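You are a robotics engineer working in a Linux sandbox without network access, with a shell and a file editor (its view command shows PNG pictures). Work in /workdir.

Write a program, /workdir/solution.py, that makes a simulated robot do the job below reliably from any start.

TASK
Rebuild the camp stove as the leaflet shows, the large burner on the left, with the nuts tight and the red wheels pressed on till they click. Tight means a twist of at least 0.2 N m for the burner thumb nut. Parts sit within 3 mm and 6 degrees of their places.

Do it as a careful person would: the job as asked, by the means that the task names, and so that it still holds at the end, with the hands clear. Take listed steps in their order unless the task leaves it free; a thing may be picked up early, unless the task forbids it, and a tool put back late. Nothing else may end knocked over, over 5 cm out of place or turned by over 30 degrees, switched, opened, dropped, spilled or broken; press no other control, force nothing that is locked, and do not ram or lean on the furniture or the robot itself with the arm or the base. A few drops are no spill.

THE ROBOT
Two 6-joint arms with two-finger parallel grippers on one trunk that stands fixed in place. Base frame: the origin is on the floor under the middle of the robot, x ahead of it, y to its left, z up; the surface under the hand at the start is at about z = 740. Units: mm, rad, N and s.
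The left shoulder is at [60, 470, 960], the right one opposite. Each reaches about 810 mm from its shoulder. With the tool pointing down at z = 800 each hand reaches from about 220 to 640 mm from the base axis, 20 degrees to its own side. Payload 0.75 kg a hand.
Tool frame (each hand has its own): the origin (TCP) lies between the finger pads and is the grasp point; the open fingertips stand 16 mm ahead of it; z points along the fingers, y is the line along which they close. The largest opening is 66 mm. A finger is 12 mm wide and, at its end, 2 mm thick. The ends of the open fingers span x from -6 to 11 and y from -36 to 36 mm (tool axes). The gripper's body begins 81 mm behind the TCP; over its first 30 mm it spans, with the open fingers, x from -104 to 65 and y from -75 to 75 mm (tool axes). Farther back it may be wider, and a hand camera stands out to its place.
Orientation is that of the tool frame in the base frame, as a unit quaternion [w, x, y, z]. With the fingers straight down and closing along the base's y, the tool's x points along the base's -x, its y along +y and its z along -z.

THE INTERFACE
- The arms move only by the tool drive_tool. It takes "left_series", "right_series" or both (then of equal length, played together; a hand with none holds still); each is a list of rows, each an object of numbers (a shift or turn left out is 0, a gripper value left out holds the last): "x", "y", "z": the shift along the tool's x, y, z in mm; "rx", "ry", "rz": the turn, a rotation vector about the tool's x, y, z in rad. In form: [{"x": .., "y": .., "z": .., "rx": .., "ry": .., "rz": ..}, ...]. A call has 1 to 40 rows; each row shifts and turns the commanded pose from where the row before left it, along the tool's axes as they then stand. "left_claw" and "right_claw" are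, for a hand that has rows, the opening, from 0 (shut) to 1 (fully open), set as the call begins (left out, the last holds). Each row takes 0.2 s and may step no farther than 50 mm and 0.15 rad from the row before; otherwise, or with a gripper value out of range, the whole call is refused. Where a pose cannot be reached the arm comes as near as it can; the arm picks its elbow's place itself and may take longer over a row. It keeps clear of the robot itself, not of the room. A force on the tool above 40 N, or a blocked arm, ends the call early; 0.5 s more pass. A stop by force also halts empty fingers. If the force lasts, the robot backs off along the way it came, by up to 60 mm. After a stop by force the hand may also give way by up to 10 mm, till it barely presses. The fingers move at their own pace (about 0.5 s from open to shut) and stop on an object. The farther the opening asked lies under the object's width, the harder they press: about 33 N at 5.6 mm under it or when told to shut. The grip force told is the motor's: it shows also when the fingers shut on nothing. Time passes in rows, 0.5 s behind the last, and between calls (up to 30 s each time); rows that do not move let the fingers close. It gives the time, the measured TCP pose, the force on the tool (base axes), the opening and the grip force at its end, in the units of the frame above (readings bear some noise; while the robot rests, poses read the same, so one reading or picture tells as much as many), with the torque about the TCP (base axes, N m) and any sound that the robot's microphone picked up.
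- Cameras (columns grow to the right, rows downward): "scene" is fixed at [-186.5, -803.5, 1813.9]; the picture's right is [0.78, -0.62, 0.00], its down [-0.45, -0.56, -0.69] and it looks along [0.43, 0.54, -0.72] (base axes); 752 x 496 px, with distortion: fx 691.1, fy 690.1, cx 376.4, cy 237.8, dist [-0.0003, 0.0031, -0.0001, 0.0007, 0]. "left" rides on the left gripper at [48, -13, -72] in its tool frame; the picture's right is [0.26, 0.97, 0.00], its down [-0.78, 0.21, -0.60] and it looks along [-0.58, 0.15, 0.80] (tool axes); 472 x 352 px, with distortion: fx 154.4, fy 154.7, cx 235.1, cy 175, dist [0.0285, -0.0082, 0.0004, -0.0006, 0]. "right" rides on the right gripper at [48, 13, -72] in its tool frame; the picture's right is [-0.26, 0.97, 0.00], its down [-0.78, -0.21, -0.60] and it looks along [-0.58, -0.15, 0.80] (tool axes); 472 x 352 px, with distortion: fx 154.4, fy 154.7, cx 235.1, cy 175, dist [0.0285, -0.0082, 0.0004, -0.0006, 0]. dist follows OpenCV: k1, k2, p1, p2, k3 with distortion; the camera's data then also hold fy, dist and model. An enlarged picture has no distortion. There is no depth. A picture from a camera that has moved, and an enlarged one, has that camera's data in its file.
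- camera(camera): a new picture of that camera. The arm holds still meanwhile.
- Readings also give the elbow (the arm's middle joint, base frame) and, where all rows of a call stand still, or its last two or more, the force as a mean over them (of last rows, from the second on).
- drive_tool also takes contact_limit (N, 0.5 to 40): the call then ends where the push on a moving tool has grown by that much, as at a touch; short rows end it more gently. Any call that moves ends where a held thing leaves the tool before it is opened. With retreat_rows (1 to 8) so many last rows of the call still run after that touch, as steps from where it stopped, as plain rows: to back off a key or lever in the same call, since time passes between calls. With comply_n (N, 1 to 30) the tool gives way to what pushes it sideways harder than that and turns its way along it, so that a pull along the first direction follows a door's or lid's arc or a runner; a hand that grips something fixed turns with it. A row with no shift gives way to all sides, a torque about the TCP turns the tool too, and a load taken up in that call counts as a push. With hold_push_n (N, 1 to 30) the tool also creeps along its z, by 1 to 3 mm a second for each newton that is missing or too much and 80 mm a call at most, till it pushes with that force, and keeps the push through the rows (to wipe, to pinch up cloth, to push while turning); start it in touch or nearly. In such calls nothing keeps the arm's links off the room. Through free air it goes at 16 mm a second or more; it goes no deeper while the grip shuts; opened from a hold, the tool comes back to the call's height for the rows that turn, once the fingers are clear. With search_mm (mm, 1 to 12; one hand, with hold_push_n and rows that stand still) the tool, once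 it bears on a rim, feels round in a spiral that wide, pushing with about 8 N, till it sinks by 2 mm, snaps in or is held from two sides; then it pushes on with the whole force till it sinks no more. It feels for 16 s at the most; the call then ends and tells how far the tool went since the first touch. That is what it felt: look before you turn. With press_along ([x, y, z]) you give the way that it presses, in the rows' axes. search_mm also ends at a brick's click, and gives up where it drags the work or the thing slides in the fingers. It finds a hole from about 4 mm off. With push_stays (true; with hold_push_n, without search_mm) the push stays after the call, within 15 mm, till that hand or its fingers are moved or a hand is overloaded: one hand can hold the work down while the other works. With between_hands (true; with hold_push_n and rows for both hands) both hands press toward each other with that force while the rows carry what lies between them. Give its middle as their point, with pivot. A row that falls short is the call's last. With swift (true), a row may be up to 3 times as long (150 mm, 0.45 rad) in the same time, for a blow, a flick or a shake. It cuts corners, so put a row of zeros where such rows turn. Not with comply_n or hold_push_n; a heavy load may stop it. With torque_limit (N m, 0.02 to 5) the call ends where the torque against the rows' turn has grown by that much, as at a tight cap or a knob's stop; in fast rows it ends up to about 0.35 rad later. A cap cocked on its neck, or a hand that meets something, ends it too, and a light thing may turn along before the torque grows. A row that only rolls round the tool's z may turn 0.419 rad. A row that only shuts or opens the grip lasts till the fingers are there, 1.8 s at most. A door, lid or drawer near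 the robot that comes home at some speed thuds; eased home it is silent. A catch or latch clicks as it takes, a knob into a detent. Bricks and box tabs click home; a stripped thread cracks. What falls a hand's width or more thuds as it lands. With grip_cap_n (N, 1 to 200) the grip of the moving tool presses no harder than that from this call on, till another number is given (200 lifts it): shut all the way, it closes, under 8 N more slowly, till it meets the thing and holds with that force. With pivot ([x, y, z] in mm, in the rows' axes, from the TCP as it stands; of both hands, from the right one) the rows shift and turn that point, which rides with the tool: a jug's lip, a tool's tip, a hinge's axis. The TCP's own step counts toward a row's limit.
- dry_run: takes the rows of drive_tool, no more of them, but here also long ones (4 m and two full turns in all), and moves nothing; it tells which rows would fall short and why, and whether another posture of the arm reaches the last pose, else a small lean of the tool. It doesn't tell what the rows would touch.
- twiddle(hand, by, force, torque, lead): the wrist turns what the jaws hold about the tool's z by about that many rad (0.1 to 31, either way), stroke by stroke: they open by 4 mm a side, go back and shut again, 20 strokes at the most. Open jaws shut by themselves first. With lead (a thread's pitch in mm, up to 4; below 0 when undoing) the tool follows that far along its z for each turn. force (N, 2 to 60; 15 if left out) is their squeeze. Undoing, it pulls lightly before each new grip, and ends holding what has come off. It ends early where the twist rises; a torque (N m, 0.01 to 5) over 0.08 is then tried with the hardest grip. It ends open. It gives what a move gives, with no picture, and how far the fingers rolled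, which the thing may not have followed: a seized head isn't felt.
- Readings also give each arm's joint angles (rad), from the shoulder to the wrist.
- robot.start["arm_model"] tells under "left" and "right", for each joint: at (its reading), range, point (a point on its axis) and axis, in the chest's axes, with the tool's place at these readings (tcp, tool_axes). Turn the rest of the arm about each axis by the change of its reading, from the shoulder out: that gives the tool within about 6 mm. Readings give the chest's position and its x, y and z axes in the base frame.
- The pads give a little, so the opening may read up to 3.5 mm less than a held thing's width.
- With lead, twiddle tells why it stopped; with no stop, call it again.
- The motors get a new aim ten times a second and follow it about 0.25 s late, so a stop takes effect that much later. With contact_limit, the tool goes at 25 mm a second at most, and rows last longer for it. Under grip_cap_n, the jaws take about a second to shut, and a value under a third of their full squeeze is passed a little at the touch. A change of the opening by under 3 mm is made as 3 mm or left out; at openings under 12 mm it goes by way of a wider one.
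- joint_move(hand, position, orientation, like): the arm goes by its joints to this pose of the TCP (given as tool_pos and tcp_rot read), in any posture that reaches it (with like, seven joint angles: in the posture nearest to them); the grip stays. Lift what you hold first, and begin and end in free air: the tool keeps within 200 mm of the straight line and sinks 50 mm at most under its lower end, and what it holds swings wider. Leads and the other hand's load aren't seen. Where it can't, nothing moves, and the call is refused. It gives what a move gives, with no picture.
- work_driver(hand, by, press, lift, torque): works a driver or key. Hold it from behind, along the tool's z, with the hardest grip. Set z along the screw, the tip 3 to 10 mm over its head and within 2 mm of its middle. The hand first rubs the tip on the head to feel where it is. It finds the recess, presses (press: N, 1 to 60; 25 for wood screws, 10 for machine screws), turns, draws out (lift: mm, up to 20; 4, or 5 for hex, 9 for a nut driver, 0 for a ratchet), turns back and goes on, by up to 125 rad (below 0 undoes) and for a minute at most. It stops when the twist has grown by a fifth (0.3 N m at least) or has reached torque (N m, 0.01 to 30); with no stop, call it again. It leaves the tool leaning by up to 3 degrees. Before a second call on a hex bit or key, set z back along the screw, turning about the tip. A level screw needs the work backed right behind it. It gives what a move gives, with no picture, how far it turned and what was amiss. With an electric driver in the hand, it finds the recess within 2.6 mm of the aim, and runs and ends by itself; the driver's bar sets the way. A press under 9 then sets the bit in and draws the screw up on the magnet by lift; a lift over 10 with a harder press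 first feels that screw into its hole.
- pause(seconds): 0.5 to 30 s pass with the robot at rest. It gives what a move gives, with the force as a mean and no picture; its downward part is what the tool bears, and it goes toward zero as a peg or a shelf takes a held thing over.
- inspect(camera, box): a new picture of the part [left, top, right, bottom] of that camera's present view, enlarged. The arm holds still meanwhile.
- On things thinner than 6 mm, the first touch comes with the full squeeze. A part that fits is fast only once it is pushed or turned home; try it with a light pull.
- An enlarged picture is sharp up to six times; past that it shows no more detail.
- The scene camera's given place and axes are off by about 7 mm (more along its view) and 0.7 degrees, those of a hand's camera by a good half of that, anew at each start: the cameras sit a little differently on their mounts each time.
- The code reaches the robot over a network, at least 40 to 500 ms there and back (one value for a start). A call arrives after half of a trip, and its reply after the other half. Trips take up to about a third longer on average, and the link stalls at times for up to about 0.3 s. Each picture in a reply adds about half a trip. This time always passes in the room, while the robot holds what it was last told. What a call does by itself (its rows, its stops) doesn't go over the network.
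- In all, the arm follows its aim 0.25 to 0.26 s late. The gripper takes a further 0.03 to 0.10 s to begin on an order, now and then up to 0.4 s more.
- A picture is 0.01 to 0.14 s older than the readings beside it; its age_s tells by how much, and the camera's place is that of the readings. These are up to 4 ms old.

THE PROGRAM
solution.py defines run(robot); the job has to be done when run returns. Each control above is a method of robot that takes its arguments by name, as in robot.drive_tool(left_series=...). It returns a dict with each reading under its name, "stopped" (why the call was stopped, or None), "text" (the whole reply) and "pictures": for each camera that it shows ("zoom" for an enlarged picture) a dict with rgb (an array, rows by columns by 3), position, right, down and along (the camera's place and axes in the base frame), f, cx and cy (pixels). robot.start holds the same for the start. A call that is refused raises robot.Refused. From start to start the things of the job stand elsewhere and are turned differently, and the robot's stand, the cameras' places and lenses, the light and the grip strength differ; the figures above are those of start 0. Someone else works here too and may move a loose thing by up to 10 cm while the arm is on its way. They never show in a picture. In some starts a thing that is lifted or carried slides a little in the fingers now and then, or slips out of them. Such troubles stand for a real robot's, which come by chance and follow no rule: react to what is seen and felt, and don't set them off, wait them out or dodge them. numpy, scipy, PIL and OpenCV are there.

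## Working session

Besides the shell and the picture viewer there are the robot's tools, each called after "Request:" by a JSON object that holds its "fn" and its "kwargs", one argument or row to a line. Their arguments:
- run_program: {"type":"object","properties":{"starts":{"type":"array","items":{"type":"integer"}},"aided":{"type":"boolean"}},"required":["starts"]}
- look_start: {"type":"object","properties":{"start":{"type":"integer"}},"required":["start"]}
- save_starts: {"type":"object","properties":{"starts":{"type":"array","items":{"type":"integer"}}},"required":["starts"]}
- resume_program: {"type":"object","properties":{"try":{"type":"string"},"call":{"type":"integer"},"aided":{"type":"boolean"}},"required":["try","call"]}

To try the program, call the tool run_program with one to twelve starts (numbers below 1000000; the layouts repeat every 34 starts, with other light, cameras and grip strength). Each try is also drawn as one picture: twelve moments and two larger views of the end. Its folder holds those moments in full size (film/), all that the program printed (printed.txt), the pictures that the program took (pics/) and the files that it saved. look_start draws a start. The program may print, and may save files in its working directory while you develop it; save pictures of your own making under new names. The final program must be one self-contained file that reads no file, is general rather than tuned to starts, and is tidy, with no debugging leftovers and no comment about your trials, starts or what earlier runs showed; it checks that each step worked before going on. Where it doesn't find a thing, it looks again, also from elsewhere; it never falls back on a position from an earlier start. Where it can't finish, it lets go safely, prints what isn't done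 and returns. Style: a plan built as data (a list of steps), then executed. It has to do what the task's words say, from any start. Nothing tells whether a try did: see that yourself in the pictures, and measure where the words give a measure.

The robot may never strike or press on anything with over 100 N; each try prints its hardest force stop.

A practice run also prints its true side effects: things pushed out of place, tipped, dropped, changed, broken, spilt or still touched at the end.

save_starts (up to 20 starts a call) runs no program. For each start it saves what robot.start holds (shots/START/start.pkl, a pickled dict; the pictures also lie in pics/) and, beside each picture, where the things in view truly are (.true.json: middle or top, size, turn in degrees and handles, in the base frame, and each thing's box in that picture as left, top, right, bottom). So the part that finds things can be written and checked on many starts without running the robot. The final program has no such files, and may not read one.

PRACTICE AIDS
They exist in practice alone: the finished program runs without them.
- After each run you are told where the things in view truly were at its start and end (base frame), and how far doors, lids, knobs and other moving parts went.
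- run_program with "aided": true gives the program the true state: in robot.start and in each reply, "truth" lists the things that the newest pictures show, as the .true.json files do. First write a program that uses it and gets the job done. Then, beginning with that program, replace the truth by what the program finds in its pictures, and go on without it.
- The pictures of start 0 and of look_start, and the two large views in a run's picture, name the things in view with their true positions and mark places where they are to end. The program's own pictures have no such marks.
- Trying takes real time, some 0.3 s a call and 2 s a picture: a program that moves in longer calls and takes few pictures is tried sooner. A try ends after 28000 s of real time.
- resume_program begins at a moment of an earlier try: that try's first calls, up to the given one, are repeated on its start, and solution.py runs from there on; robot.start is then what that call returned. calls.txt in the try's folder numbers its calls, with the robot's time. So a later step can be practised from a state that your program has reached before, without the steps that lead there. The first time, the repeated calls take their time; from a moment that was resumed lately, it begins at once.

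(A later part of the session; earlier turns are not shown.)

```bash
cd /workdir && cat src/g_bench.py
```

```text
# ---------------------------------------------------------------- the workbench and how to grasp things on it

@functools.lru_cache(None)
def hand_points(side, opening):
    """Points on the skin of the fingers, the hand and its camera, in the tool's frame."""
    sections = np.array([(15.3, -0.5, 9.3, 0, 2), (-20, -13, 20, 3, 18), (-44, -23, 27, 5, 31), (-80, -27, 26, 7, 42)])
    points = []
    for z in (15.3, 10, 3, -5, -14, -24, -34, -44, -56, -68, -80):
        x0, x1, y0, y1 = (np.interp(-z, -sections[:, 0], sections[:, k]) for k in range(1, 5))
        points += [(x, sign * (opening / 2 + y), z) for sign in (-1, 1)
                   for x in np.linspace(x0, x1, 3 if z > 0 else 5) for y in np.linspace(y0, y1, 2 if z > -10 else 3)]
    boxes = [((-34, 34), (-75, 75), (-81, -111)), ((-104, -34), (-30, 30), (-81, -130)),
             ((-40, 40), (-40, 40), (-150, -230))]
    for xs, ys, zs in boxes:
        points += [(x, y, z) for x in np.linspace(*xs, 5) for y in np.linspace(*ys, 9 if ys[1] > 50 else 4) for z in zs]
    camera = [(x, y, z) for x in (-8, 0, 8) for y in (-8, 8) for z in (0, -16)]
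    return np.vstack([points, place(Arm.CAMERAS[side], camera)])


class Grasp:
    """A way to hold a part: the heading of the hand and its lean, in the part's own axes."""

    def __init__(self, kind, heading, lean):
        self.heading, self.lean, self.cost = heading, lean, 0.0
        self.rotation = aim(heading, lean)
        self.opening = min(kind.grip + 14, Arm.FULL_OPENING)
        along = 4.4 + 2.2 * np.clip(lean / 0.5, -1, 1)
        self.pinch = np.array([along, 0, 15.3])
        self.point = about_z(heading) @ [-30.0 if kind.extras else 0.0, 0, kind.grip_height]
        self.point[2] += max((9.3 - along) * np.sin(lean), -(along + 0.5) * np.sin(lean))

    def tool(self, pose):
        """The tool's pose when it holds a part that has this pose."""
        return pose @ frame(self.rotation, self.point - self.rotation @ self.pinch)


class Poke(Grasp):
    """A way to set the shut fingertips on the middle of a part, with the hand rolled clear of what is near."""

    def __init__(self, kind, heading, lean, roll):
        super().__init__(kind, heading, lean)
        self.rotation = self.rotation @ about_z(roll)
        self.opening, self.pinch = 0.0, np.array([4.4 + 4.9 * min(lean / 0.15, 1), 0, 15.3])
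        self.point = kind.height * UP


def unspun(pose):
    """The pose of a round part, with no turn about its own axis."""
    return frame(shortest_turn(UP, pose[:3, 2]), pose[:3, 3])


class Bench:
    """What is known of the table: stove, leaflet, loose parts, fitted parts and where the boards lie."""

    LEANS = (-0.3, -0.15, 0.0, 0.15, 0.3, 0.42, 0.5, 0.56, 0.62, 0.7, 0.8, 0.9)
    MARGINS = (1.0, 4.0, 8.0, 14.0)
    DETOUR = 4.0

    def __init__(self):
        self.stove = self.leaflet = None
        self.loose, self.fitted, self.table_points, self.shunned = [], [], [], []
        self.grid = Grid((100, -760), (1000, 760), TABLE + 4, 2.0)
        self.wood, self.seen = (np.zeros(self.grid.points.shape[:2], np.float32) for _ in range(2))

    def missing(self):
        """How many parts of each kind are neither fitted nor known to lie somewhere."""
        counts = {kind: kind.count - sum(part.kind is kind for part in self.loose + self.fitted)
                  for kind in KINDS.values()}
        return {kind: count for kind, count in counts.items() if count > 0}

    def stove_shape(self, placed=()):
        return Shape(STOVE_BODIES, [body for part in [*self.fitted, *placed] for body in part.kind.bodies(part.pose)])

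    def mounted(self, skip=None):
        return [Part(part.kind, self.stove @ part.pose) for part in self.fitted if part is not skip]

    def fitted_at(self, seat):
        return next((part for part in self.fitted if np.allclose(part.pose, seat)), None)

    def screen(self, view, parts=()):
        """A copy of the view in which the stove, the leaflet and the given parts are blanked out."""
        view = view.without(self.mounted() + list(parts))
        view.cover(place(self.stove, STOVE_HULL))
        if self.leaflet is not None:
            view.cover(place(self.leaflet, LEAFLET_CORNERS))
        return view

    def note_ground(self, view):
        """Note where the view shows a wooden board and where the bare table."""
        view = self.screen(view, self.loose)
        colours, valid = self.grid.lay(view, view.rgb.astype(np.float32))
        weight = valid * (300 / np.linalg.norm(self.grid.points - view.pose[:3, 3], axis=2)) ** 4
        self.wood += weight * looks("wood", colours, view.paint)
        self.seen += weight

    def ground(self):
        """A map of the height of the table and its boards; spots that were hidden follow their surroundings."""
        wood, seen = (cv2.blur(sums, (3, 3)) + 1e-3 * cv2.GaussianBlur(sums, (0, 0), 12) for sums in (self.wood, self.seen))
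        boards = cv2.morphologyEx((wood > 0.5 * seen).astype(np.uint8), cv2.MORPH_OPEN, np.ones((9, 9)))
        return np.where(boards, BOARD, TABLE).astype(np.float32)

    def painted(self, solids):
        """A map of how high these convex solids stand."""
        tops = np.zeros_like(self.wood)
        for solid in sorted(solids, key=lambda solid: solid[:, 2].max()):
            corners = np.rint(16 * (solid[:, 1::-1] - self.grid.low[::-1]) / self.grid.pitch).astype(np.int32)
            cv2.fillConvexPoly(tops, cv2.convexHull(corners), float(solid[:, 2].max()), shift=4)
        return tops

    def heights(self, skip=None):
        """A map of how high things stand, apart from the ground and from the part to skip."""
        solids = []
        if self.stove is not None:
            solids += [place(self.stove, STOVE_RIM), place(self.stove, GAS_INLET)]
            solids += [place(self.stove, circle(radius, top) + [x, y, 0]) for x in BURNER_X.values()
                       for radius, top, y in ((49, 5.4, 0), (9, POST_TOP, 0), (3, STUD_TOP, 0), (9, 4, SPINDLE_Y),
                                              (3, SPINDLE_TOP, SPINDLE_Y))]
        if self.leaflet is not None:
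            solids += [place(self.leaflet, [(x, y, 1.732 * (front + 3)) for x in (front, 300) for y in (-212, 212)])
                       for front in range(0, 150, 3)]
        for part in self.mounted(skip) + [part for part in self.loose if part is not skip]:
            solids += [place(part.pose, solid) for solid in part.kind.solids]
        return self.painted(solids)

    def widened(self, tops, margin):
        size = 2 * int(margin / self.grid.pitch) + 1
        return cv2.dilate(tops, cv2.getStructuringElement(cv2.MORPH_ELLIPSE, (size, size)))

    def route(self, arm, goal):
        """Poses that take the hand, and what it holds, over everything on the table to the goal."""
        points = hand_points(arm.side, Arm.FULL_OPENING)
        if arm.load:
            points = np.vstack([points, place(arm.load.pose, arm.load.kind.hull()), arm.load.middle])
        tops = np.maximum(self.widened(self.heights(), 20), BOARD + 66) + 12
        start, end = arm.q, arm.chain.joints(goal)
        count = int(np.ceil(max(length((end - start) * [14, 12, 9, 7, 7, 7]), 1)))
        way = [arm.chain.tool(q) for q in np.linspace(start, end, count + 1)]
        for _ in range(2):
            skins = [place(pose, points) for pose in way]
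            lifts = np.array([max((tops[self.grid.cells(skin)] - skin[:, 2]).max(), 0) for skin in skins])
            apart = np.abs(np.arange(count + 1)[:, None] - np.arange(count + 1))
            lifts = np.maximum((lifts - 25 * np.maximum(apart - 1, 0)).max(1), 0)
            way = [arm.drawn_in(shifted(pose, lift * UP), -0.03) for pose, lift in zip(way, lifts)]
            if any(pose is None for pose in way):
                raise Trouble(f"no way for the {arm.side} arm")
        return straight(arm.pose, way[0], 25) + way[1:] + straight(way[-1], goal, 20)

    def judge(self, skip=None):
        """A function that gives the cost of the hand standing at a pose: infinite where it would hit something."""
        tops = self.heights(skip)
        maps, ground = [self.widened(tops, margin) for margin in self.MARGINS], self.widened(self.ground(), 3)

        def cost(tool, points):
            tips = points[:, 2] > 15
            slack = np.where(points[:, 2] < -60, 1.0, 0.5)
            points = place(tool, points)
            cells = self.grid.cells(points)
            hits = [(points[:, 2] < top[cells] + slack * margin).any() for top, margin in zip(maps, self.MARGINS)]
            sunk = max((ground[cells] - points[:, 2])[tips].max() - 1.5, 0)
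            return np.inf if hits[0] else np.dot(hits[1:], [6, 1.5, 0.4]) + 0.3 * sunk ** 2

        return cost

    def strain(self, arm, tool, rise):
        """The cost of a pose for the arm: infinite where it cannot stand there and rise from there."""
        if tool[2, 2] > -0.57:
            return np.inf
        q = np.array([arm.chain.joints(shifted(tool, height * UP)) for height in (-2, rise)])
        room = np.minimum(q - Chain.LOW, Chain.HIGH - q).min(0)
        if room.min() < 0 or np.ptp(q, axis=0).max() > 1:
            return np.inf
        failed = sum(length((tool - pose)[:2, 3]) < 40 and length((tool - pose)[:3, :3]) < 0.35 for pose in self.shunned)
        return 4 * (np.maximum(1 - room / [.2, .15, .35, .5, .3, .5], 0) ** 2).sum() + 0.15 * q[0, 5] ** 2 + 1.5 * failed

    def best_grasp(self, arm, kind, pose, lean, cost, rise=65.0):
        """The best grasp with one lean on a part at this pose, if there is any."""
        best = None
        for heading in np.arange(0, 2 * np.pi, np.pi / 2 if kind.extras else np.pi / 30):
            grasp = Grasp(kind, heading, lean)
            tool = grasp.tool(pose)
            grasp.cost = self.strain(arm, tool, rise) + 20 * tool[2, 1] ** 2 + lean ** 2 + 2 * max(-lean, 0)
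            if grasp.cost < (best.cost if best else np.inf):
                grasp.cost += cost(tool, hand_points(arm.side, grasp.opening))
            if grasp.cost < (best.cost if best else np.inf):
                best = grasp
        return best

    def grasps(self, arms, kind, pose, cost):
        """The best grasp for each arm and lean that has one."""
        found = {(arm, lean): self.best_grasp(arm, kind, pose, lean, cost) for arm in arms for lean in self.LEANS
                 if length((pose[:3, 3] - arm.shoulder)[:2]) < 680 + 215 * np.sin(lean)}
        return {key: grasp for key, grasp in found.items() if grasp}

    def resting_places(self, part):
        """Poses on level, free spots of the table or the stove where a part can be set down for a while."""
        radius, tops = part.kind.radius + 7, self.heights(part)
        surface = np.maximum(self.ground(), tops)
        level = self.widened(surface, radius) + self.widened(-surface, radius) < 1
        known = self.painted([np.array(self.table_points)]) > 0
        free = level & known & ((tops == 0) & (self.widened(self.seen, 60) > 0) | (np.abs(tops - STOVE_TOP) < 1))
        return [upright([*self.grid.points[row, column, :2], surface[row, column]])
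                for row, column in 5 * np.argwhere(free[::5, ::5])]

    def transfer(self, arms, parts, seat, other_seat=None):
        """How to bring one of the parts to the seat, or a stage nearer to it: (part, arm, grasp, goal).

        If its twin has to go to another seat later, that counts too.
        """
        options = []
        for part in parts:
            ways, twins = self.ways(arms, part, seat), [twin for twin in parts if twin is not part]
            later = self.ways(arms, twins[0], other_seat) if ways and twins and other_seat is not None else []
            options += [(way[0] + min([after[0] for after in later] + [60]), *way[1:]) for way in ways]
            say('   way cost', min([way[0] for way in ways] + [99]), min([after[0] for after in later] + [60]))  #dev
        if not options:
            raise Trouble(f"no hand can bring the {parts[0].kind.name} to its place")
        return min(options, key=lambda option: option[0])[1:]

    def ways(self, arms, part, seat):
        """The ways to begin moving a part to the seat, as (cost, part, arm, grasp, goal)."""
        cost = self.judge(part)
        picks, puts = (self.grasps(arms, part.kind, pose, cost) for pose in (part.pose, seat))
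        ways = [(picks[key].cost + 2 * puts[key].cost, part, key[0], picks[key], seat) for key in picks if key in puts]
        least_pick, least_put = (min([grasp.cost for grasp in found.values()], default=np.inf) for found in (picks, puts))
        if min([way[0] for way in ways], default=np.inf) > least_pick + 2 * least_put + self.DETOUR:
            ways += self.relays(arms, part, picks, puts, cost)
        if not part.kind.extras and least_pick > 10:
            ways += [(way[0] + 2 * least_put, *way[1:]) for way in self.drags(arms, part, cost)]
        return ways

    def relays(self, arms, part, picks, puts, cost):
        """Ways to set a part down where it can be taken anew, by the same hand or the other."""
        shoulders = [min(found, key=lambda key: found[key].cost)[0].shoulder for found in (picks, puts)]
        strained = lambda pose: sum((length((pose[:3, 3] - shoulder)[:2]) - 500) ** 2 for shoulder in shoulders)
        options, tried = [], []
        for spot in sorted(self.resting_places(part), key=strained):
            if len(options) < 12 and len(tried) < 40 and all(length(spot[:3, 3] - other) > 25 for other in tried):
                tried.append(spot[:3, 3])
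                for yaw in np.arange(6) * np.pi / 12 if part.kind.extras else [0.0]:
                    rest = upright(spot[:3, 3], yaw)
                    there = self.grasps(arms, part.kind, rest, cost)
                    first = {key: picks[key].cost + there[key].cost for key in there if key in picks}
                    second = [there[key].cost + 2 * puts[key].cost for key in there if key in puts]
                    if first and second:
                        key = min(first, key=first.get)
                        options.append((first[key] + min(second) + self.DETOUR, part, key[0], picks[key], rest))
        return options

    def toil(self, arm, grasp, pose, cost, rise=65.0):
        """The cost of one grasp on a part at this pose."""
        tool = grasp.tool(pose)
        strain = self.strain(arm, tool, rise) + grasp.lean ** 2 + 2 * max(-grasp.lean, 0)
        return strain + cost(tool, hand_points(arm.side, grasp.opening)) if strain < np.inf else strain

    def pokes(self, arm, kind, pose, cost):
        """The best few ways to set the fingertips on a part."""
        heading = arm.heading_to(pose[:3, 3]) - yaw_of(pose)
        pokes = [Poke(kind, heading + turned, lean, roll) for lean in np.arange(0, 0.91, 0.05)
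                 for turned in np.arange(-6, 7) * 0.1 for roll in np.arange(-4, 5) * 0.22]
        for poke in pokes:
            poke.cost = self.toil(arm, poke, pose, cost)
        return sorted((poke for poke in pokes if poke.cost < np.inf), key=lambda poke: poke.cost)[:10]

    def drags(self, arms, part, cost):
        """Ways to drag a part that is hard to grasp to a spot where it is easier."""
        arm = min(arms, key=lambda arm: length(part.middle - arm.shoulder))
        start = upright(part.pose[:3, 3])
        pokes = self.pokes(arm, part.kind, shifted(start, -4 * UP), cost)
        blocked = self.widened(np.maximum(self.heights(part), self.ground()), part.kind.radius) > start[2, 3] + 4
        options, tried = [], []
        for spot in self.resting_places(part):
            way = spot[:3, 3] - start[:3, 3]
            if length(way) < 110 and abs(way[2]) < 4 and all(length(way - other) > 18 for other in tried):
                stages = [shifted(start, share * way * [1, 1, 0]) for share in np.linspace(0, 1, 5)]
                if any(blocked[self.grid.cells(stage[:3, 3])] for stage in stages[1:]):
                    continue
                tried.append(way)
                toil = [max(self.toil(arm, poke, shifted(stage, -4 * UP), cost) for stage in stages) for poke in pokes]
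                picks = self.grasps([arm], part.kind, spot, cost) if min(toil, default=np.inf) < np.inf else {}
                if picks:
                    total = 0.5 * min(toil) + 2 * min(grasp.cost for grasp in picks.values()) + length(way) / 40 + 6
                    options.append((total, part, arm, pokes[np.argmin(toil)], stages[-1]))
        return options

    def sweep(self, arms, part, step):
        """The arm and the grasps, step (rad) apart, of the best clockwise stroke round a fitted part."""
        kind, pose, cost, options = part.kind, self.stove @ part.pose, self.judge(part), []
        for arm in arms:
            for lean in self.LEANS:
                headings = arm.heading_to(pose[:3, 3]) - yaw_of(pose) - np.arange(-1.5, 1.51, step)
                grasps = [Grasp(kind, heading, lean) for heading in headings]
                toil = np.array([self.toil(arm, grasp, pose, cost, 30) for grasp in grasps])
                for limit in (2, 5, 10, 20):
                    ends = np.flatnonzero(np.diff(np.r_[0, toil < limit, 0])).reshape(-1, 2)
                    options += [(toil[a:b].max() + 8 / ((b - a - 1) * step), arm, grasps[a:b])
                                for a, b in ends if (b - a) * step > 0.5]
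        if not options:
            raise Trouble(f"no hand can turn the {kind.name}")
        return min(options, key=lambda option: option[0])[1:]
```

```bash
cd /workdir && cat src/i_job.py | head -430
```

```text
# ---------------------------------------------------------------- picking and placing

class Handler(Scout):
    """Picks parts up, carries them and puts them down."""

    HOVER, TIPPED = 55.0, 0.2

    def __init__(self, robot):
        super().__init__(robot)
        self.last_seen = self.last_goal = None

    def hover(self, arm, goal, height=HOVER, **options):
        """Take a hand to a height above the goal, and make sure that it got there."""
        self.last_goal = goal
        self.travel(arm, shifted(goal, height * UP), **options)
        astray = step_between(arm.pose, shifted(goal, height * UP))
        if length(astray[:3]) > 25 or length(astray[3:]) > 0.15:
            raise Trouble(f"the {arm.side} arm does not get there")

    @staticmethod
    def levelled(part):
        """The part's pose, laid flat where it can only be lying flat."""
        tilt = angle_between(UP, part.pose[:3, 2])
        if tilt < 0.02 + 1.6 / part.kind.radius and not part.kind.extras or tilt < 0.025:
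            return upright(part.middle - part.kind.height / 2 * UP, yaw_of(part.pose) if part.kind.extras else 0.0)
        return part.pose if part.kind.extras else unspun(part.pose)

    def look_closely(self, arm, part):
        """Correct the pose of a loose part from where the hand now is."""
        others = [other for other in self.bench.loose if other is not part and not other.kind.extras]
        view = arm.look(place(part.pose, part.kind.hull(12)))
        found = examine([view.without(others)], part, 6)
        say('  close look', part.kind.name, found.score, found.middle, found.middle - part.middle, np.degrees(angle_between(UP, found.pose[:3, 2])))  #dev
        self.last_seen = part.middle
        if found.score < (0.4 if part.middle[2] < STOVE_TOP + 15 else 0.3):
            self.bench.loose.remove(part)
            raise Trouble(f"the {part.kind.name} is not where it was")
        part.pose = self.levelled(found)

    def descend(self, arm, goal, point):
        """Come straight down from hovering to the goal."""
        arm.go(shifted(goal, 42 * UP), shifted(goal, 30 * UP), pace=15, rest=0)
        arm.settle(goal, point, 20, 14, 1.5)
        arm.sink(goal, point, 5)

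    def ascend(self, arm, **options):
        arm.go(shifted(arm.pose, 12 * UP), pace=6, rest=0)
        arm.rise(self.HOVER - 12, **options)

    @staticmethod
    def holds(arm, kind):
        return kind.grip - 5.5 < arm.opening < kind.grip + 2.5

    def pick(self, arm, part, grasp):
        kind = part.kind
        self.hover(arm, grasp.tool(part.pose), opening=grasp.opening)
        for _ in range(3):
            self.look_closely(arm, part)
            grasp = self.bench.best_grasp(arm, kind, part.pose, grasp.lean, self.bench.judge(part))
            if grasp is None:
                raise Trouble(f"the {kind.name} needs another grasp")
            goal = grasp.tool(part.pose)
            away = step_between(arm.pose, shifted(goal, self.HOVER * UP))
            if length(away[:3]) < 15 and length(away[3:]) < 0.35:
                break
            self.hover(arm, goal)
        self.descend(arm, goal, grasp.pinch)
        if arm.miss(goal, grasp.pinch)[2] > 4:
            raise Trouble(f"the fingers did not get down to the {kind.name}")
        arm.grip(0)
        say('  gripped', arm.opening, kind.grip, arm.miss(goal, grasp.pinch))  #dev
        if not self.holds(arm, kind):
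            raise Trouble(f"the fingers missed the {kind.name}")
        held = inverse(arm.pose) @ part.pose @ upright((0, 0, 0), grasp.heading)
        held[1, 3] = 0.0
        arm.load, arm.grasp = Part(kind, held), grasp
        self.bench.loose.remove(part)
        self.ascend(arm, rest=0)

    def look_in_hand(self, arm, view):
        """Correct the pose of the part in the fingers."""
        load = arm.load
        sight, was = [(view, load.kind.shape)], view.tool @ load.pose
        _KEEP.setdefault('hand', []).append((view.call, load.kind.name, load.pose.copy()))  #dev
        still = fit(sight, was, [1.5, .4, 1, .005, .02, .01], 1.5)
        slid = best_fit([fit(sight, nudged(was, [x, 0, z, 0, 0, 0]), [5, .4, 4, .005, .15, .02], 2.5, was)
                         for x, z in ((0, 0), (-5, 0), (5, 0), (0, -4))])
        found = slid if slid.score > 1.15 * still.score else still
        if found.score < 0.45 and not load.kind.extras:
            swung = best_fit([fit(sight, nudged(was, [x, 0, 0, 0, angle, 0]), [4, .4, 4, .005, .15, .02], 2.5)
                              for angle in (-0.6, -0.3, 0.3, 0.6) for x in (-4, 2)])
            found = swung if swung.score > 1.25 * found.score else found
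        say('  in hand', still.score, slid.score, found.score, found.count, step_between(view.tool @ load.pose, found.pose) * [1, 1, 1, 57, 57, 57], arm.opening)  #dev
        if found.score < 0.25 or not self.holds(arm, load.kind):
            raise Trouble(f"the {load.kind.name} has slipped")
        load.pose = inverse(view.tool) @ found.pose
        if self.tipped(arm) > self.TIPPED:
            raise Trouble(f"the {load.kind.name} has tipped in the fingers")

    @staticmethod
    def tipped(arm):
        """How far the held part has swung from the way it was grasped."""
        return angle_between(arm.load.pose[:3, 2], arm.grasp.rotation[2])

    def tool_for(self, arm, grasp, goal):
        """The tool's pose that brings the held part to the goal, as near to the grasp's as can be.

        A part that hangs askew only touches down with its rim.
        """
        rotation, held, tipped = grasp.tool(goal)[:3, :3], arm.load.pose, self.tipped(arm)
        if tipped > self.TIPPED:
            return frame(rotation, goal[:3, 3] + arm.load.kind.radius * np.sin(tipped) * UP - rotation @ held[:3, 3])
        if arm.load.kind.extras:
            return goal @ upright((0, 0, 0), grasp.heading) @ inverse(held)
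        rotation = shortest_turn(rotation @ held[:3, 2], goal[:3, 2]) @ rotation
        return frame(rotation, goal[:3, 3] - rotation @ held[:3, 3])

    def carry(self, arm, goal, height):
        """Bring the held part to a height above the goal. Gives the grasp that it will have there."""
        grasp = self.bench.best_grasp(arm, arm.load.kind, goal, arm.grasp.lean, self.bench.judge())
        if grasp is None:
            raise Trouble(f"no room to put the {arm.load.kind.name} down")
        self.hover(arm, self.tool_for(arm, grasp, goal), height)
        return grasp

    def let_go(self, arm):
        kind, self.last_seen = arm.load.kind, place(arm.pose, arm.load.middle)
        arm.load = None
        arm.grip(min(kind.grip + 10, Arm.FULL_OPENING))
        self.ascend(arm)

    def set_down(self, arm, rest):
        """Put the held part down on a free spot."""
        kind = arm.load.kind
        goal = self.tool_for(arm, self.carry(arm, rest, self.HOVER), rest)
        self.descend(arm, shifted(goal, -1.0 * UP), arm.load.pose[:3, 3])
        self.bench.loose.append(Part(kind, rest))
        self.let_go(arm)

    def put_aside(self, arm):
        """Put the held part down on the nearest spot that has room for it and for the hand."""
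        cost, here = self.bench.judge(), place(arm.pose, arm.load.middle)
        for rest in sorted(self.bench.resting_places(arm.load), key=lambda rest: length(rest[:3, 3] - here)):
            grasp = self.bench.best_grasp(arm, arm.load.kind, rest, arm.grasp.lean, cost)
            if grasp and grasp.cost < 4:
                return self.set_down(arm, rest)
        raise Trouble(f"no free spot for the {arm.load.kind.name}")

    def drag(self, arm, part, poke, rest):
        """Draw a part along the table with the fingertips."""
        self.hover(arm, poke.tool(upright(part.pose[:3, 3])), opening=0)
        self.look_closely(arm, part)
        self.descend(arm, shifted(poke.tool(upright(part.pose[:3, 3])), -4 * UP), poke.pinch)
        goal = shifted(poke.tool(rest), -7 * UP)
        arm.go(shifted(arm.pose, -3 * UP), goal, pace=6, free=False)
        say('  dragged', arm.miss(goal, poke.pinch), arm.force)  #dev
        part.pose = shifted(rest, arm.miss(goal, poke.pinch) * [1, 1, 0])
        self.ascend(arm)
        self.look_closely(arm, part)

    def fetch(self, kind, seat):
        """Get a part of this kind into a hand that can take it to a seat on the stove. Gives the arm."""
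        bench = self.bench
        goal = bench.stove @ seat
        other = bench.stove @ shifted(seat, [-2 * seat[0, 3], 0, 0]) if kind.fits_both else None
        for _ in range(5):
            parts = [part for part in bench.loose if part.kind is kind]
            if not parts:
                raise Trouble(f"no {kind.name} is to be seen")
            part, arm, grasp, rest = bench.transfer(self.arms, parts, goal, other)
            say('fetch', kind.name, arm.side, type(grasp).__name__, grasp.lean, part.middle, 'direct' if rest is goal else rest[:3, 3])  #dev
            if isinstance(grasp, Poke):
                self.drag(arm, part, grasp, rest)
                continue
            self.pick(arm, part, grasp)
            if rest is goal:
                return arm
            self.set_down(arm, rest)
        raise Trouble(f"the {kind.name} does not come within reach")


# ---------------------------------------------------------------- the steps of the job

class Job(Handler):
    """Carries out the steps of the plan."""

    TRIES, SHORT = 9, 2.2
    THREAD, PITCH, BITE, NOTCH = 6.0, 1.0, 4.0, 0.06
    SNUG, TIGHT, AMPLE = 0.12, 0.2, 0.34

    def look_at_seat(self, arm, kind, seat):
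        return arm.look(place(self.bench.stove @ seat, np.vstack([kind.hull(10), circle(62, -seat[2, 3])])))

    def seat_miss(self, view, kind, seat, proud=0.0):
        """How far a part lies from its seat (shift and turn, in the seat's axes); None if it isn't there."""
        goal = self.local_stove(view, Part(kind, seat)) @ seat
        spread = [3, 3, 3, .03, .03, .08] if kind.extras else [1, 1, 3, .03, .03, .03]
        fits = [fit([(view, kind.shape)], shifted(goal, z * UP), spread, blur)
                for z in np.arange(0, proud + 3.1, 3) for blur in (0.8, 2)]
        likely = lambda found: 1.2 if -2.5 < step_between(goal, found.pose)[2] < proud + 2.5 else 1.0
        found = rated([view], kind, max(fits, key=lambda found: found.score * found.count ** 0.3 * likely(found)))
        say('  on seat', kind.name, found.score, step_between(goal, found.pose) * [1, 1, 1, 57, 57, 57])  #dev
        return step_between(goal, found.pose) if found.score > 0.27 else None

    def seated(self, view, kind, seat, proud):
        """Whether the view shows a part on its seat, or at most proud (mm) above it."""
        miss = self.seat_miss(view, kind, seat, proud)
        return miss is not None and length(miss[:2]) < 2.5 and -4 < miss[2] < proud + 3 and abs(miss[5]) < 0.08

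    def lower_onto(self, arm, seat, entry, proud):
        """Line the held part up over its seat and lower it. Tells whether it got there.

        A hand that meets resistance drifts away from its shoulder, so a part for the post is aimed a little short:
        the post's cone then centres it instead of tipping it.
        """
        bench, kind = self.bench, arm.load.kind
        grasp = self.carry(arm, bench.stove @ seat, entry + 16)
        held = place(arm.pose @ arm.load.pose, kind.hull(10))
        self.look_in_hand(arm, arm.look(held))
        view = arm.look(np.vstack([held, place(bench.stove @ seat, circle(62, -seat[2, 3]))]))
        target = self.local_stove(view.without([Part(kind, view.tool @ arm.load.pose)])) @ seat
        short = self.SHORT * kind.rides_post * unit((arm.shoulder - target[:3, 3]) * [1, 1, 0])
        goal, point = self.tool_for(arm, grasp, shifted(target, short)), arm.load.pose[:3, 3]
        arm.settle(goal, point, entry + 9, entry + 3)
        if kind.extras:
            arm.settle(goal, point, 25, 17)
        arm.sink(shifted(goal, (proud - 0.5) * UP), point, 10)
        self.look_in_hand(arm, arm.look(place(arm.pose @ arm.load.pose, kind.hull(10))))
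        miss = place(arm.pose, arm.load.pose[:3, 3]) - target[:3, 3]
        say('  arrived', miss)  #dev
        return length(miss[:2]) < 3.5 and miss[2] < proud + 4

    def stack(self, kind, seat, entry, proud=0.0):
        """Slide a part down over what stands entry (mm) above its seat, until it rests proud (mm) of the seat."""
        bench = self.bench
        if bench.fitted_at(seat):
            return
        arm = self.fetch(kind, seat)
        for _ in range(3):
            if self.lower_onto(arm, seat, entry, proud):
                break
            arm.rise(max(place(bench.stove @ seat, (entry + 16) * UP)[2] - place(arm.pose, arm.load.pose[:3, 3])[2], 5))
        else:
            raise Trouble(f"the {kind.name} does not go on")
        self.let_go(arm)
        if not self.seated(self.look_at_seat(arm, kind, seat), kind, seat, proud):
            raise Trouble(f"the {kind.name} is not on its seat")
        bench.fitted.append(Part(kind, seat))

    def check(self, kind, seat, entry):
        """Make sure that a part still sits on its seat, and put it back if it doesn't."""
        bench = self.bench
        if bench.fitted_at(seat) and not self.seen_seated(kind, seat, 0.0):
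            bench.fitted.remove(bench.fitted_at(seat))
            raise Trouble(f"the {kind.name} has left its seat")
        self.stack(kind, seat, entry)

    def seen_seated(self, kind, seat, proud):
        """Whether a part is seen on its seat from any side."""
        return any(self.seated(view, kind, seat, proud) for view in self.views_of((self.bench.stove @ seat)[:3, 3], 70))

    def find_nut(self, arm, nut):
        """The nut's seat as the hand sees it and its height above it, which bounds the turn that is left."""
        view = self.look_at_seat(arm, nut.kind, nut.pose)
        miss = self.seat_miss(view, nut.kind, nut.pose, self.THREAD)
        if miss is None or length(miss[:2]) > 3:
            self.bench.fitted.remove(nut)
            raise Trouble(f"the {nut.kind.name} is not on its stud")
        height, rate = miss[2], 2 * np.pi / self.PITCH
        least = rate * (height - 1.2) + self.BITE if height > 1.2 else -np.inf
        nut.turn_left = float(np.clip(nut.turn_left, least, rate * max(height, 0.5) + self.BITE))
        return self.local_stove(view) @ shifted(nut.pose, [*(0.5 * miss[:2]), 0]), height

    def is_tight(self, nut, twists):
        """Whether the nut is down and has resisted with the full twist, or long since let the fingers slip."""
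        peaks = np.array([max(twists[max(k - 8, 0):k + 1]) for k in range(len(twists))])
        resisted = (peaks > self.TIGHT).sum() * self.NOTCH > 2.5 or sum(twist > self.AMPLE for twist in twists) > 3
        return nut.turn_left < (1 if resisted else -10)

    def stroke(self, arm, nut, way, grasp, twists):
        """Turn the nut along the way, notch by notch where it resists, and go back. Gives the angle turned."""
        arm.grip(0)
        say('   grip', arm.opening, arm.miss(way[0], grasp.pinch), arm.twist)  #dev
        if not self.holds(arm, nut.kind):
            raise Trouble(f"the fingers missed the {nut.kind.name}")
        done, first = 0, len(twists)
        while done < len(way) - 1 and not self.is_tight(nut, twists):
            nearly = nut.turn_left < 8
            notches = 14 if not nearly else 1 if max(twists[-9:]) > self.SNUG else 6
            poses = way[done + 1:done + 1 + notches]
            arm.follow(poses[::-2][::-1], free=False, rest=0)
            done += len(poses)
            nut.turn_left -= len(poses) * self.NOTCH
            if nearly:
                twists.append(arm.twist / np.cos(grasp.lean))
            if length(arm.miss(way[done], grasp.pinch)[:2]) > 3.5:
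                break
        say('   stroke', done, nut.turn_left, arm.miss(way[done], grasp.pinch), [round(100 * twist) for twist in twists[first:]])  #dev
        arm.grip(grasp.opening)
        arm.follow([shifted(pose, 5 * UP) for pose in way[:done + 1:2][::-1]], rest=0)
        return done * self.NOTCH

    def tighten(self, kind, seat, entry):
        """Run a nut down its stud stroke by stroke, and turn it on until it is tight."""
        self.stack(kind, seat, entry, self.THREAD)
        nut = self.bench.fitted_at(seat)
        arm, grasps = self.bench.sweep(self.arms, nut, self.NOTCH)
        say('tighten', arm.side, grasps[0].lean, len(grasps))  #dev
        self.hover(arm, grasps[0].tool(self.bench.stove @ seat), opening=grasps[0].opening)
        twists, turned, looked = [0.0], 0.0, -np.inf
        while not self.is_tight(nut, twists):
            if turned > 75:
                raise Trouble(f"the {kind.name} does not come tight")
            if turned > looked + 4:
                (pose, height), looked = self.find_nut(arm, nut), turned
            way = [shifted(grasp.tool(pose), 0.6 * max(height - 1, 0) * UP) for grasp in grasps]
            if turned:
                arm.level(way[0], grasps[0].pinch, -2, 3)
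            else:
                self.descend(arm, way[0], grasps[0].pinch)
            turned += self.stroke(arm, nut, way, grasps[0], twists)
        say('tight after', turned, nut.turn_left)  #dev
        self.ascend(arm)
        if self.find_nut(arm, nut)[1] > 2:
            raise Trouble(f"the {kind.name} binds before it is down")
        self.refind_stove()

    def heard_click(self):
        return any("snap" in sound for arm in self.arms for sound in arm.sounds)

    def press_on(self, kind, seat, entry):
        """Press a wheel down its spindle with the shut fingertips until it clicks."""
        bench = self.bench
        for arm in () if bench.fitted_at(seat) else self.arms:
            arm.sounds.clear()
        self.stack(kind, seat, entry, 1.0)
        cost = bench.judge(bench.fitted_at(seat))
        options = [(poke, arm) for arm in self.arms for poke in bench.pokes(arm, kind, bench.stove @ seat, cost)]
        if not options:
            raise Trouble(f"no hand can press the {kind.name}")
        poke, arm = min(options, key=lambda option: option[0].cost)
        for pushes in (6, 7, 8):
            self.hover(arm, poke.tool(bench.stove @ seat), opening=0)
            goal = poke.tool(self.local_stove(self.look_at_seat(arm, kind, seat)) @ seat)
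            self.descend(arm, shifted(goal, UP), poke.pinch)
            for push in range(pushes):
                arm.bear_down(4)
                say('  pressed', arm.miss(goal, poke.pinch), arm.force)  #dev
                if push >= 2 and self.heard_click():
                    break
            self.ascend(arm, opening=50)
            if not self.seated(self.look_at_seat(arm, kind, seat), kind, seat, 0.0):
                bench.fitted.remove(bench.fitted_at(seat))
                raise Trouble(f"the {kind.name} is not home")
            if self.heard_click():
                return
        print(f"the {kind.name} sits on its seat, but no click was heard")

    def free_hands(self):
        """Lift the hands clear of things and put down what they hold."""
        reading = self.robot.pause(seconds=0.5)
        for arm in self.arms:
            arm.take(reading)
            if arm.load and not self.holds(arm, arm.load.kind):
                self.last_seen, arm.load = place(arm.pose, arm.load.middle), None
            if arm.pose[2, 3] < 930:
                if not arm.load:
                    arm.grip(arm.opening + 10)
                arm.rise(75)
            arm.jump(arm.pose)
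        for arm in self.arms:
            if arm.load:
                self.put_aside(arm)

    def recover(self, step):
        """After trouble: free the hands and make sure of where the stove and the parts are."""
        bench = self.bench
        self.free_hands()
        if step.action == "prepare":
            return
        self.refind_stove()
        kind, seat, entry = step.arguments
        if kind in bench.missing() and not bench.fitted_at(seat):
            if self.seen_seated(kind, seat, self.THREAD if step.action == "tighten" else 0.0):
                bench.fitted.append(Part(kind, seat))
        if bench.missing():
            self.search(bench.stove[:3, 3] if self.last_seen is None else self.last_seen * [1, 1, 0] + BOARD * UP)
        if kind in bench.missing() and not bench.fitted_at(seat):
            self.find_caught(kind, seat, entry)

    def find_caught(self, kind, seat, entry):
        """Look for a part that has caught on its way down to the seat; it counts as loose."""
        goal = self.bench.stove @ seat
        views = list(self.views_of(goal[:3, 3], 70))
        found = max((examine(views, Part(kind, shifted(goal, z * UP)), 5) for z in np.arange(3, entry + 6, 6)),
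                    key=lambda part: part.score)
        say('  caught', found.score, step_between(goal, found.pose) * [1, 1, 1, 57, 57, 57])  #dev
        if found.score > 0.35 and found.pose[2, 3] > goal[2, 3] - 3:
            self.bench.loose.append(found)

    def attempt(self, step):
        """Carry a step out, trying again after trouble. Tells whether it worked."""
        say('STEP', step.text)  #dev
        self.bench.shunned = []
        for attempt in range(self.TRIES):
            self.last_goal = None
            try:
                if attempt:
                    self.recover(step)
                getattr(self, step.action)(*step.arguments)
                return True
            except Trouble as trouble:
                say('TROUBLE', trouble)  #dev
                print(f"{step.text}: {trouble}")
                if self.last_goal is not None:
                    self.bench.shunned.append(self.last_goal)
        return False

    def withdraw(self):
        """Take both hands away from the work, empty and open."""
        for _ in range(3):
            try:
                self.free_hands()
                for arm in self.arms:
                    self.park(arm)
                    arm.grip(Arm.FULL_OPENING)
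                return
            except Trouble as trouble:
```

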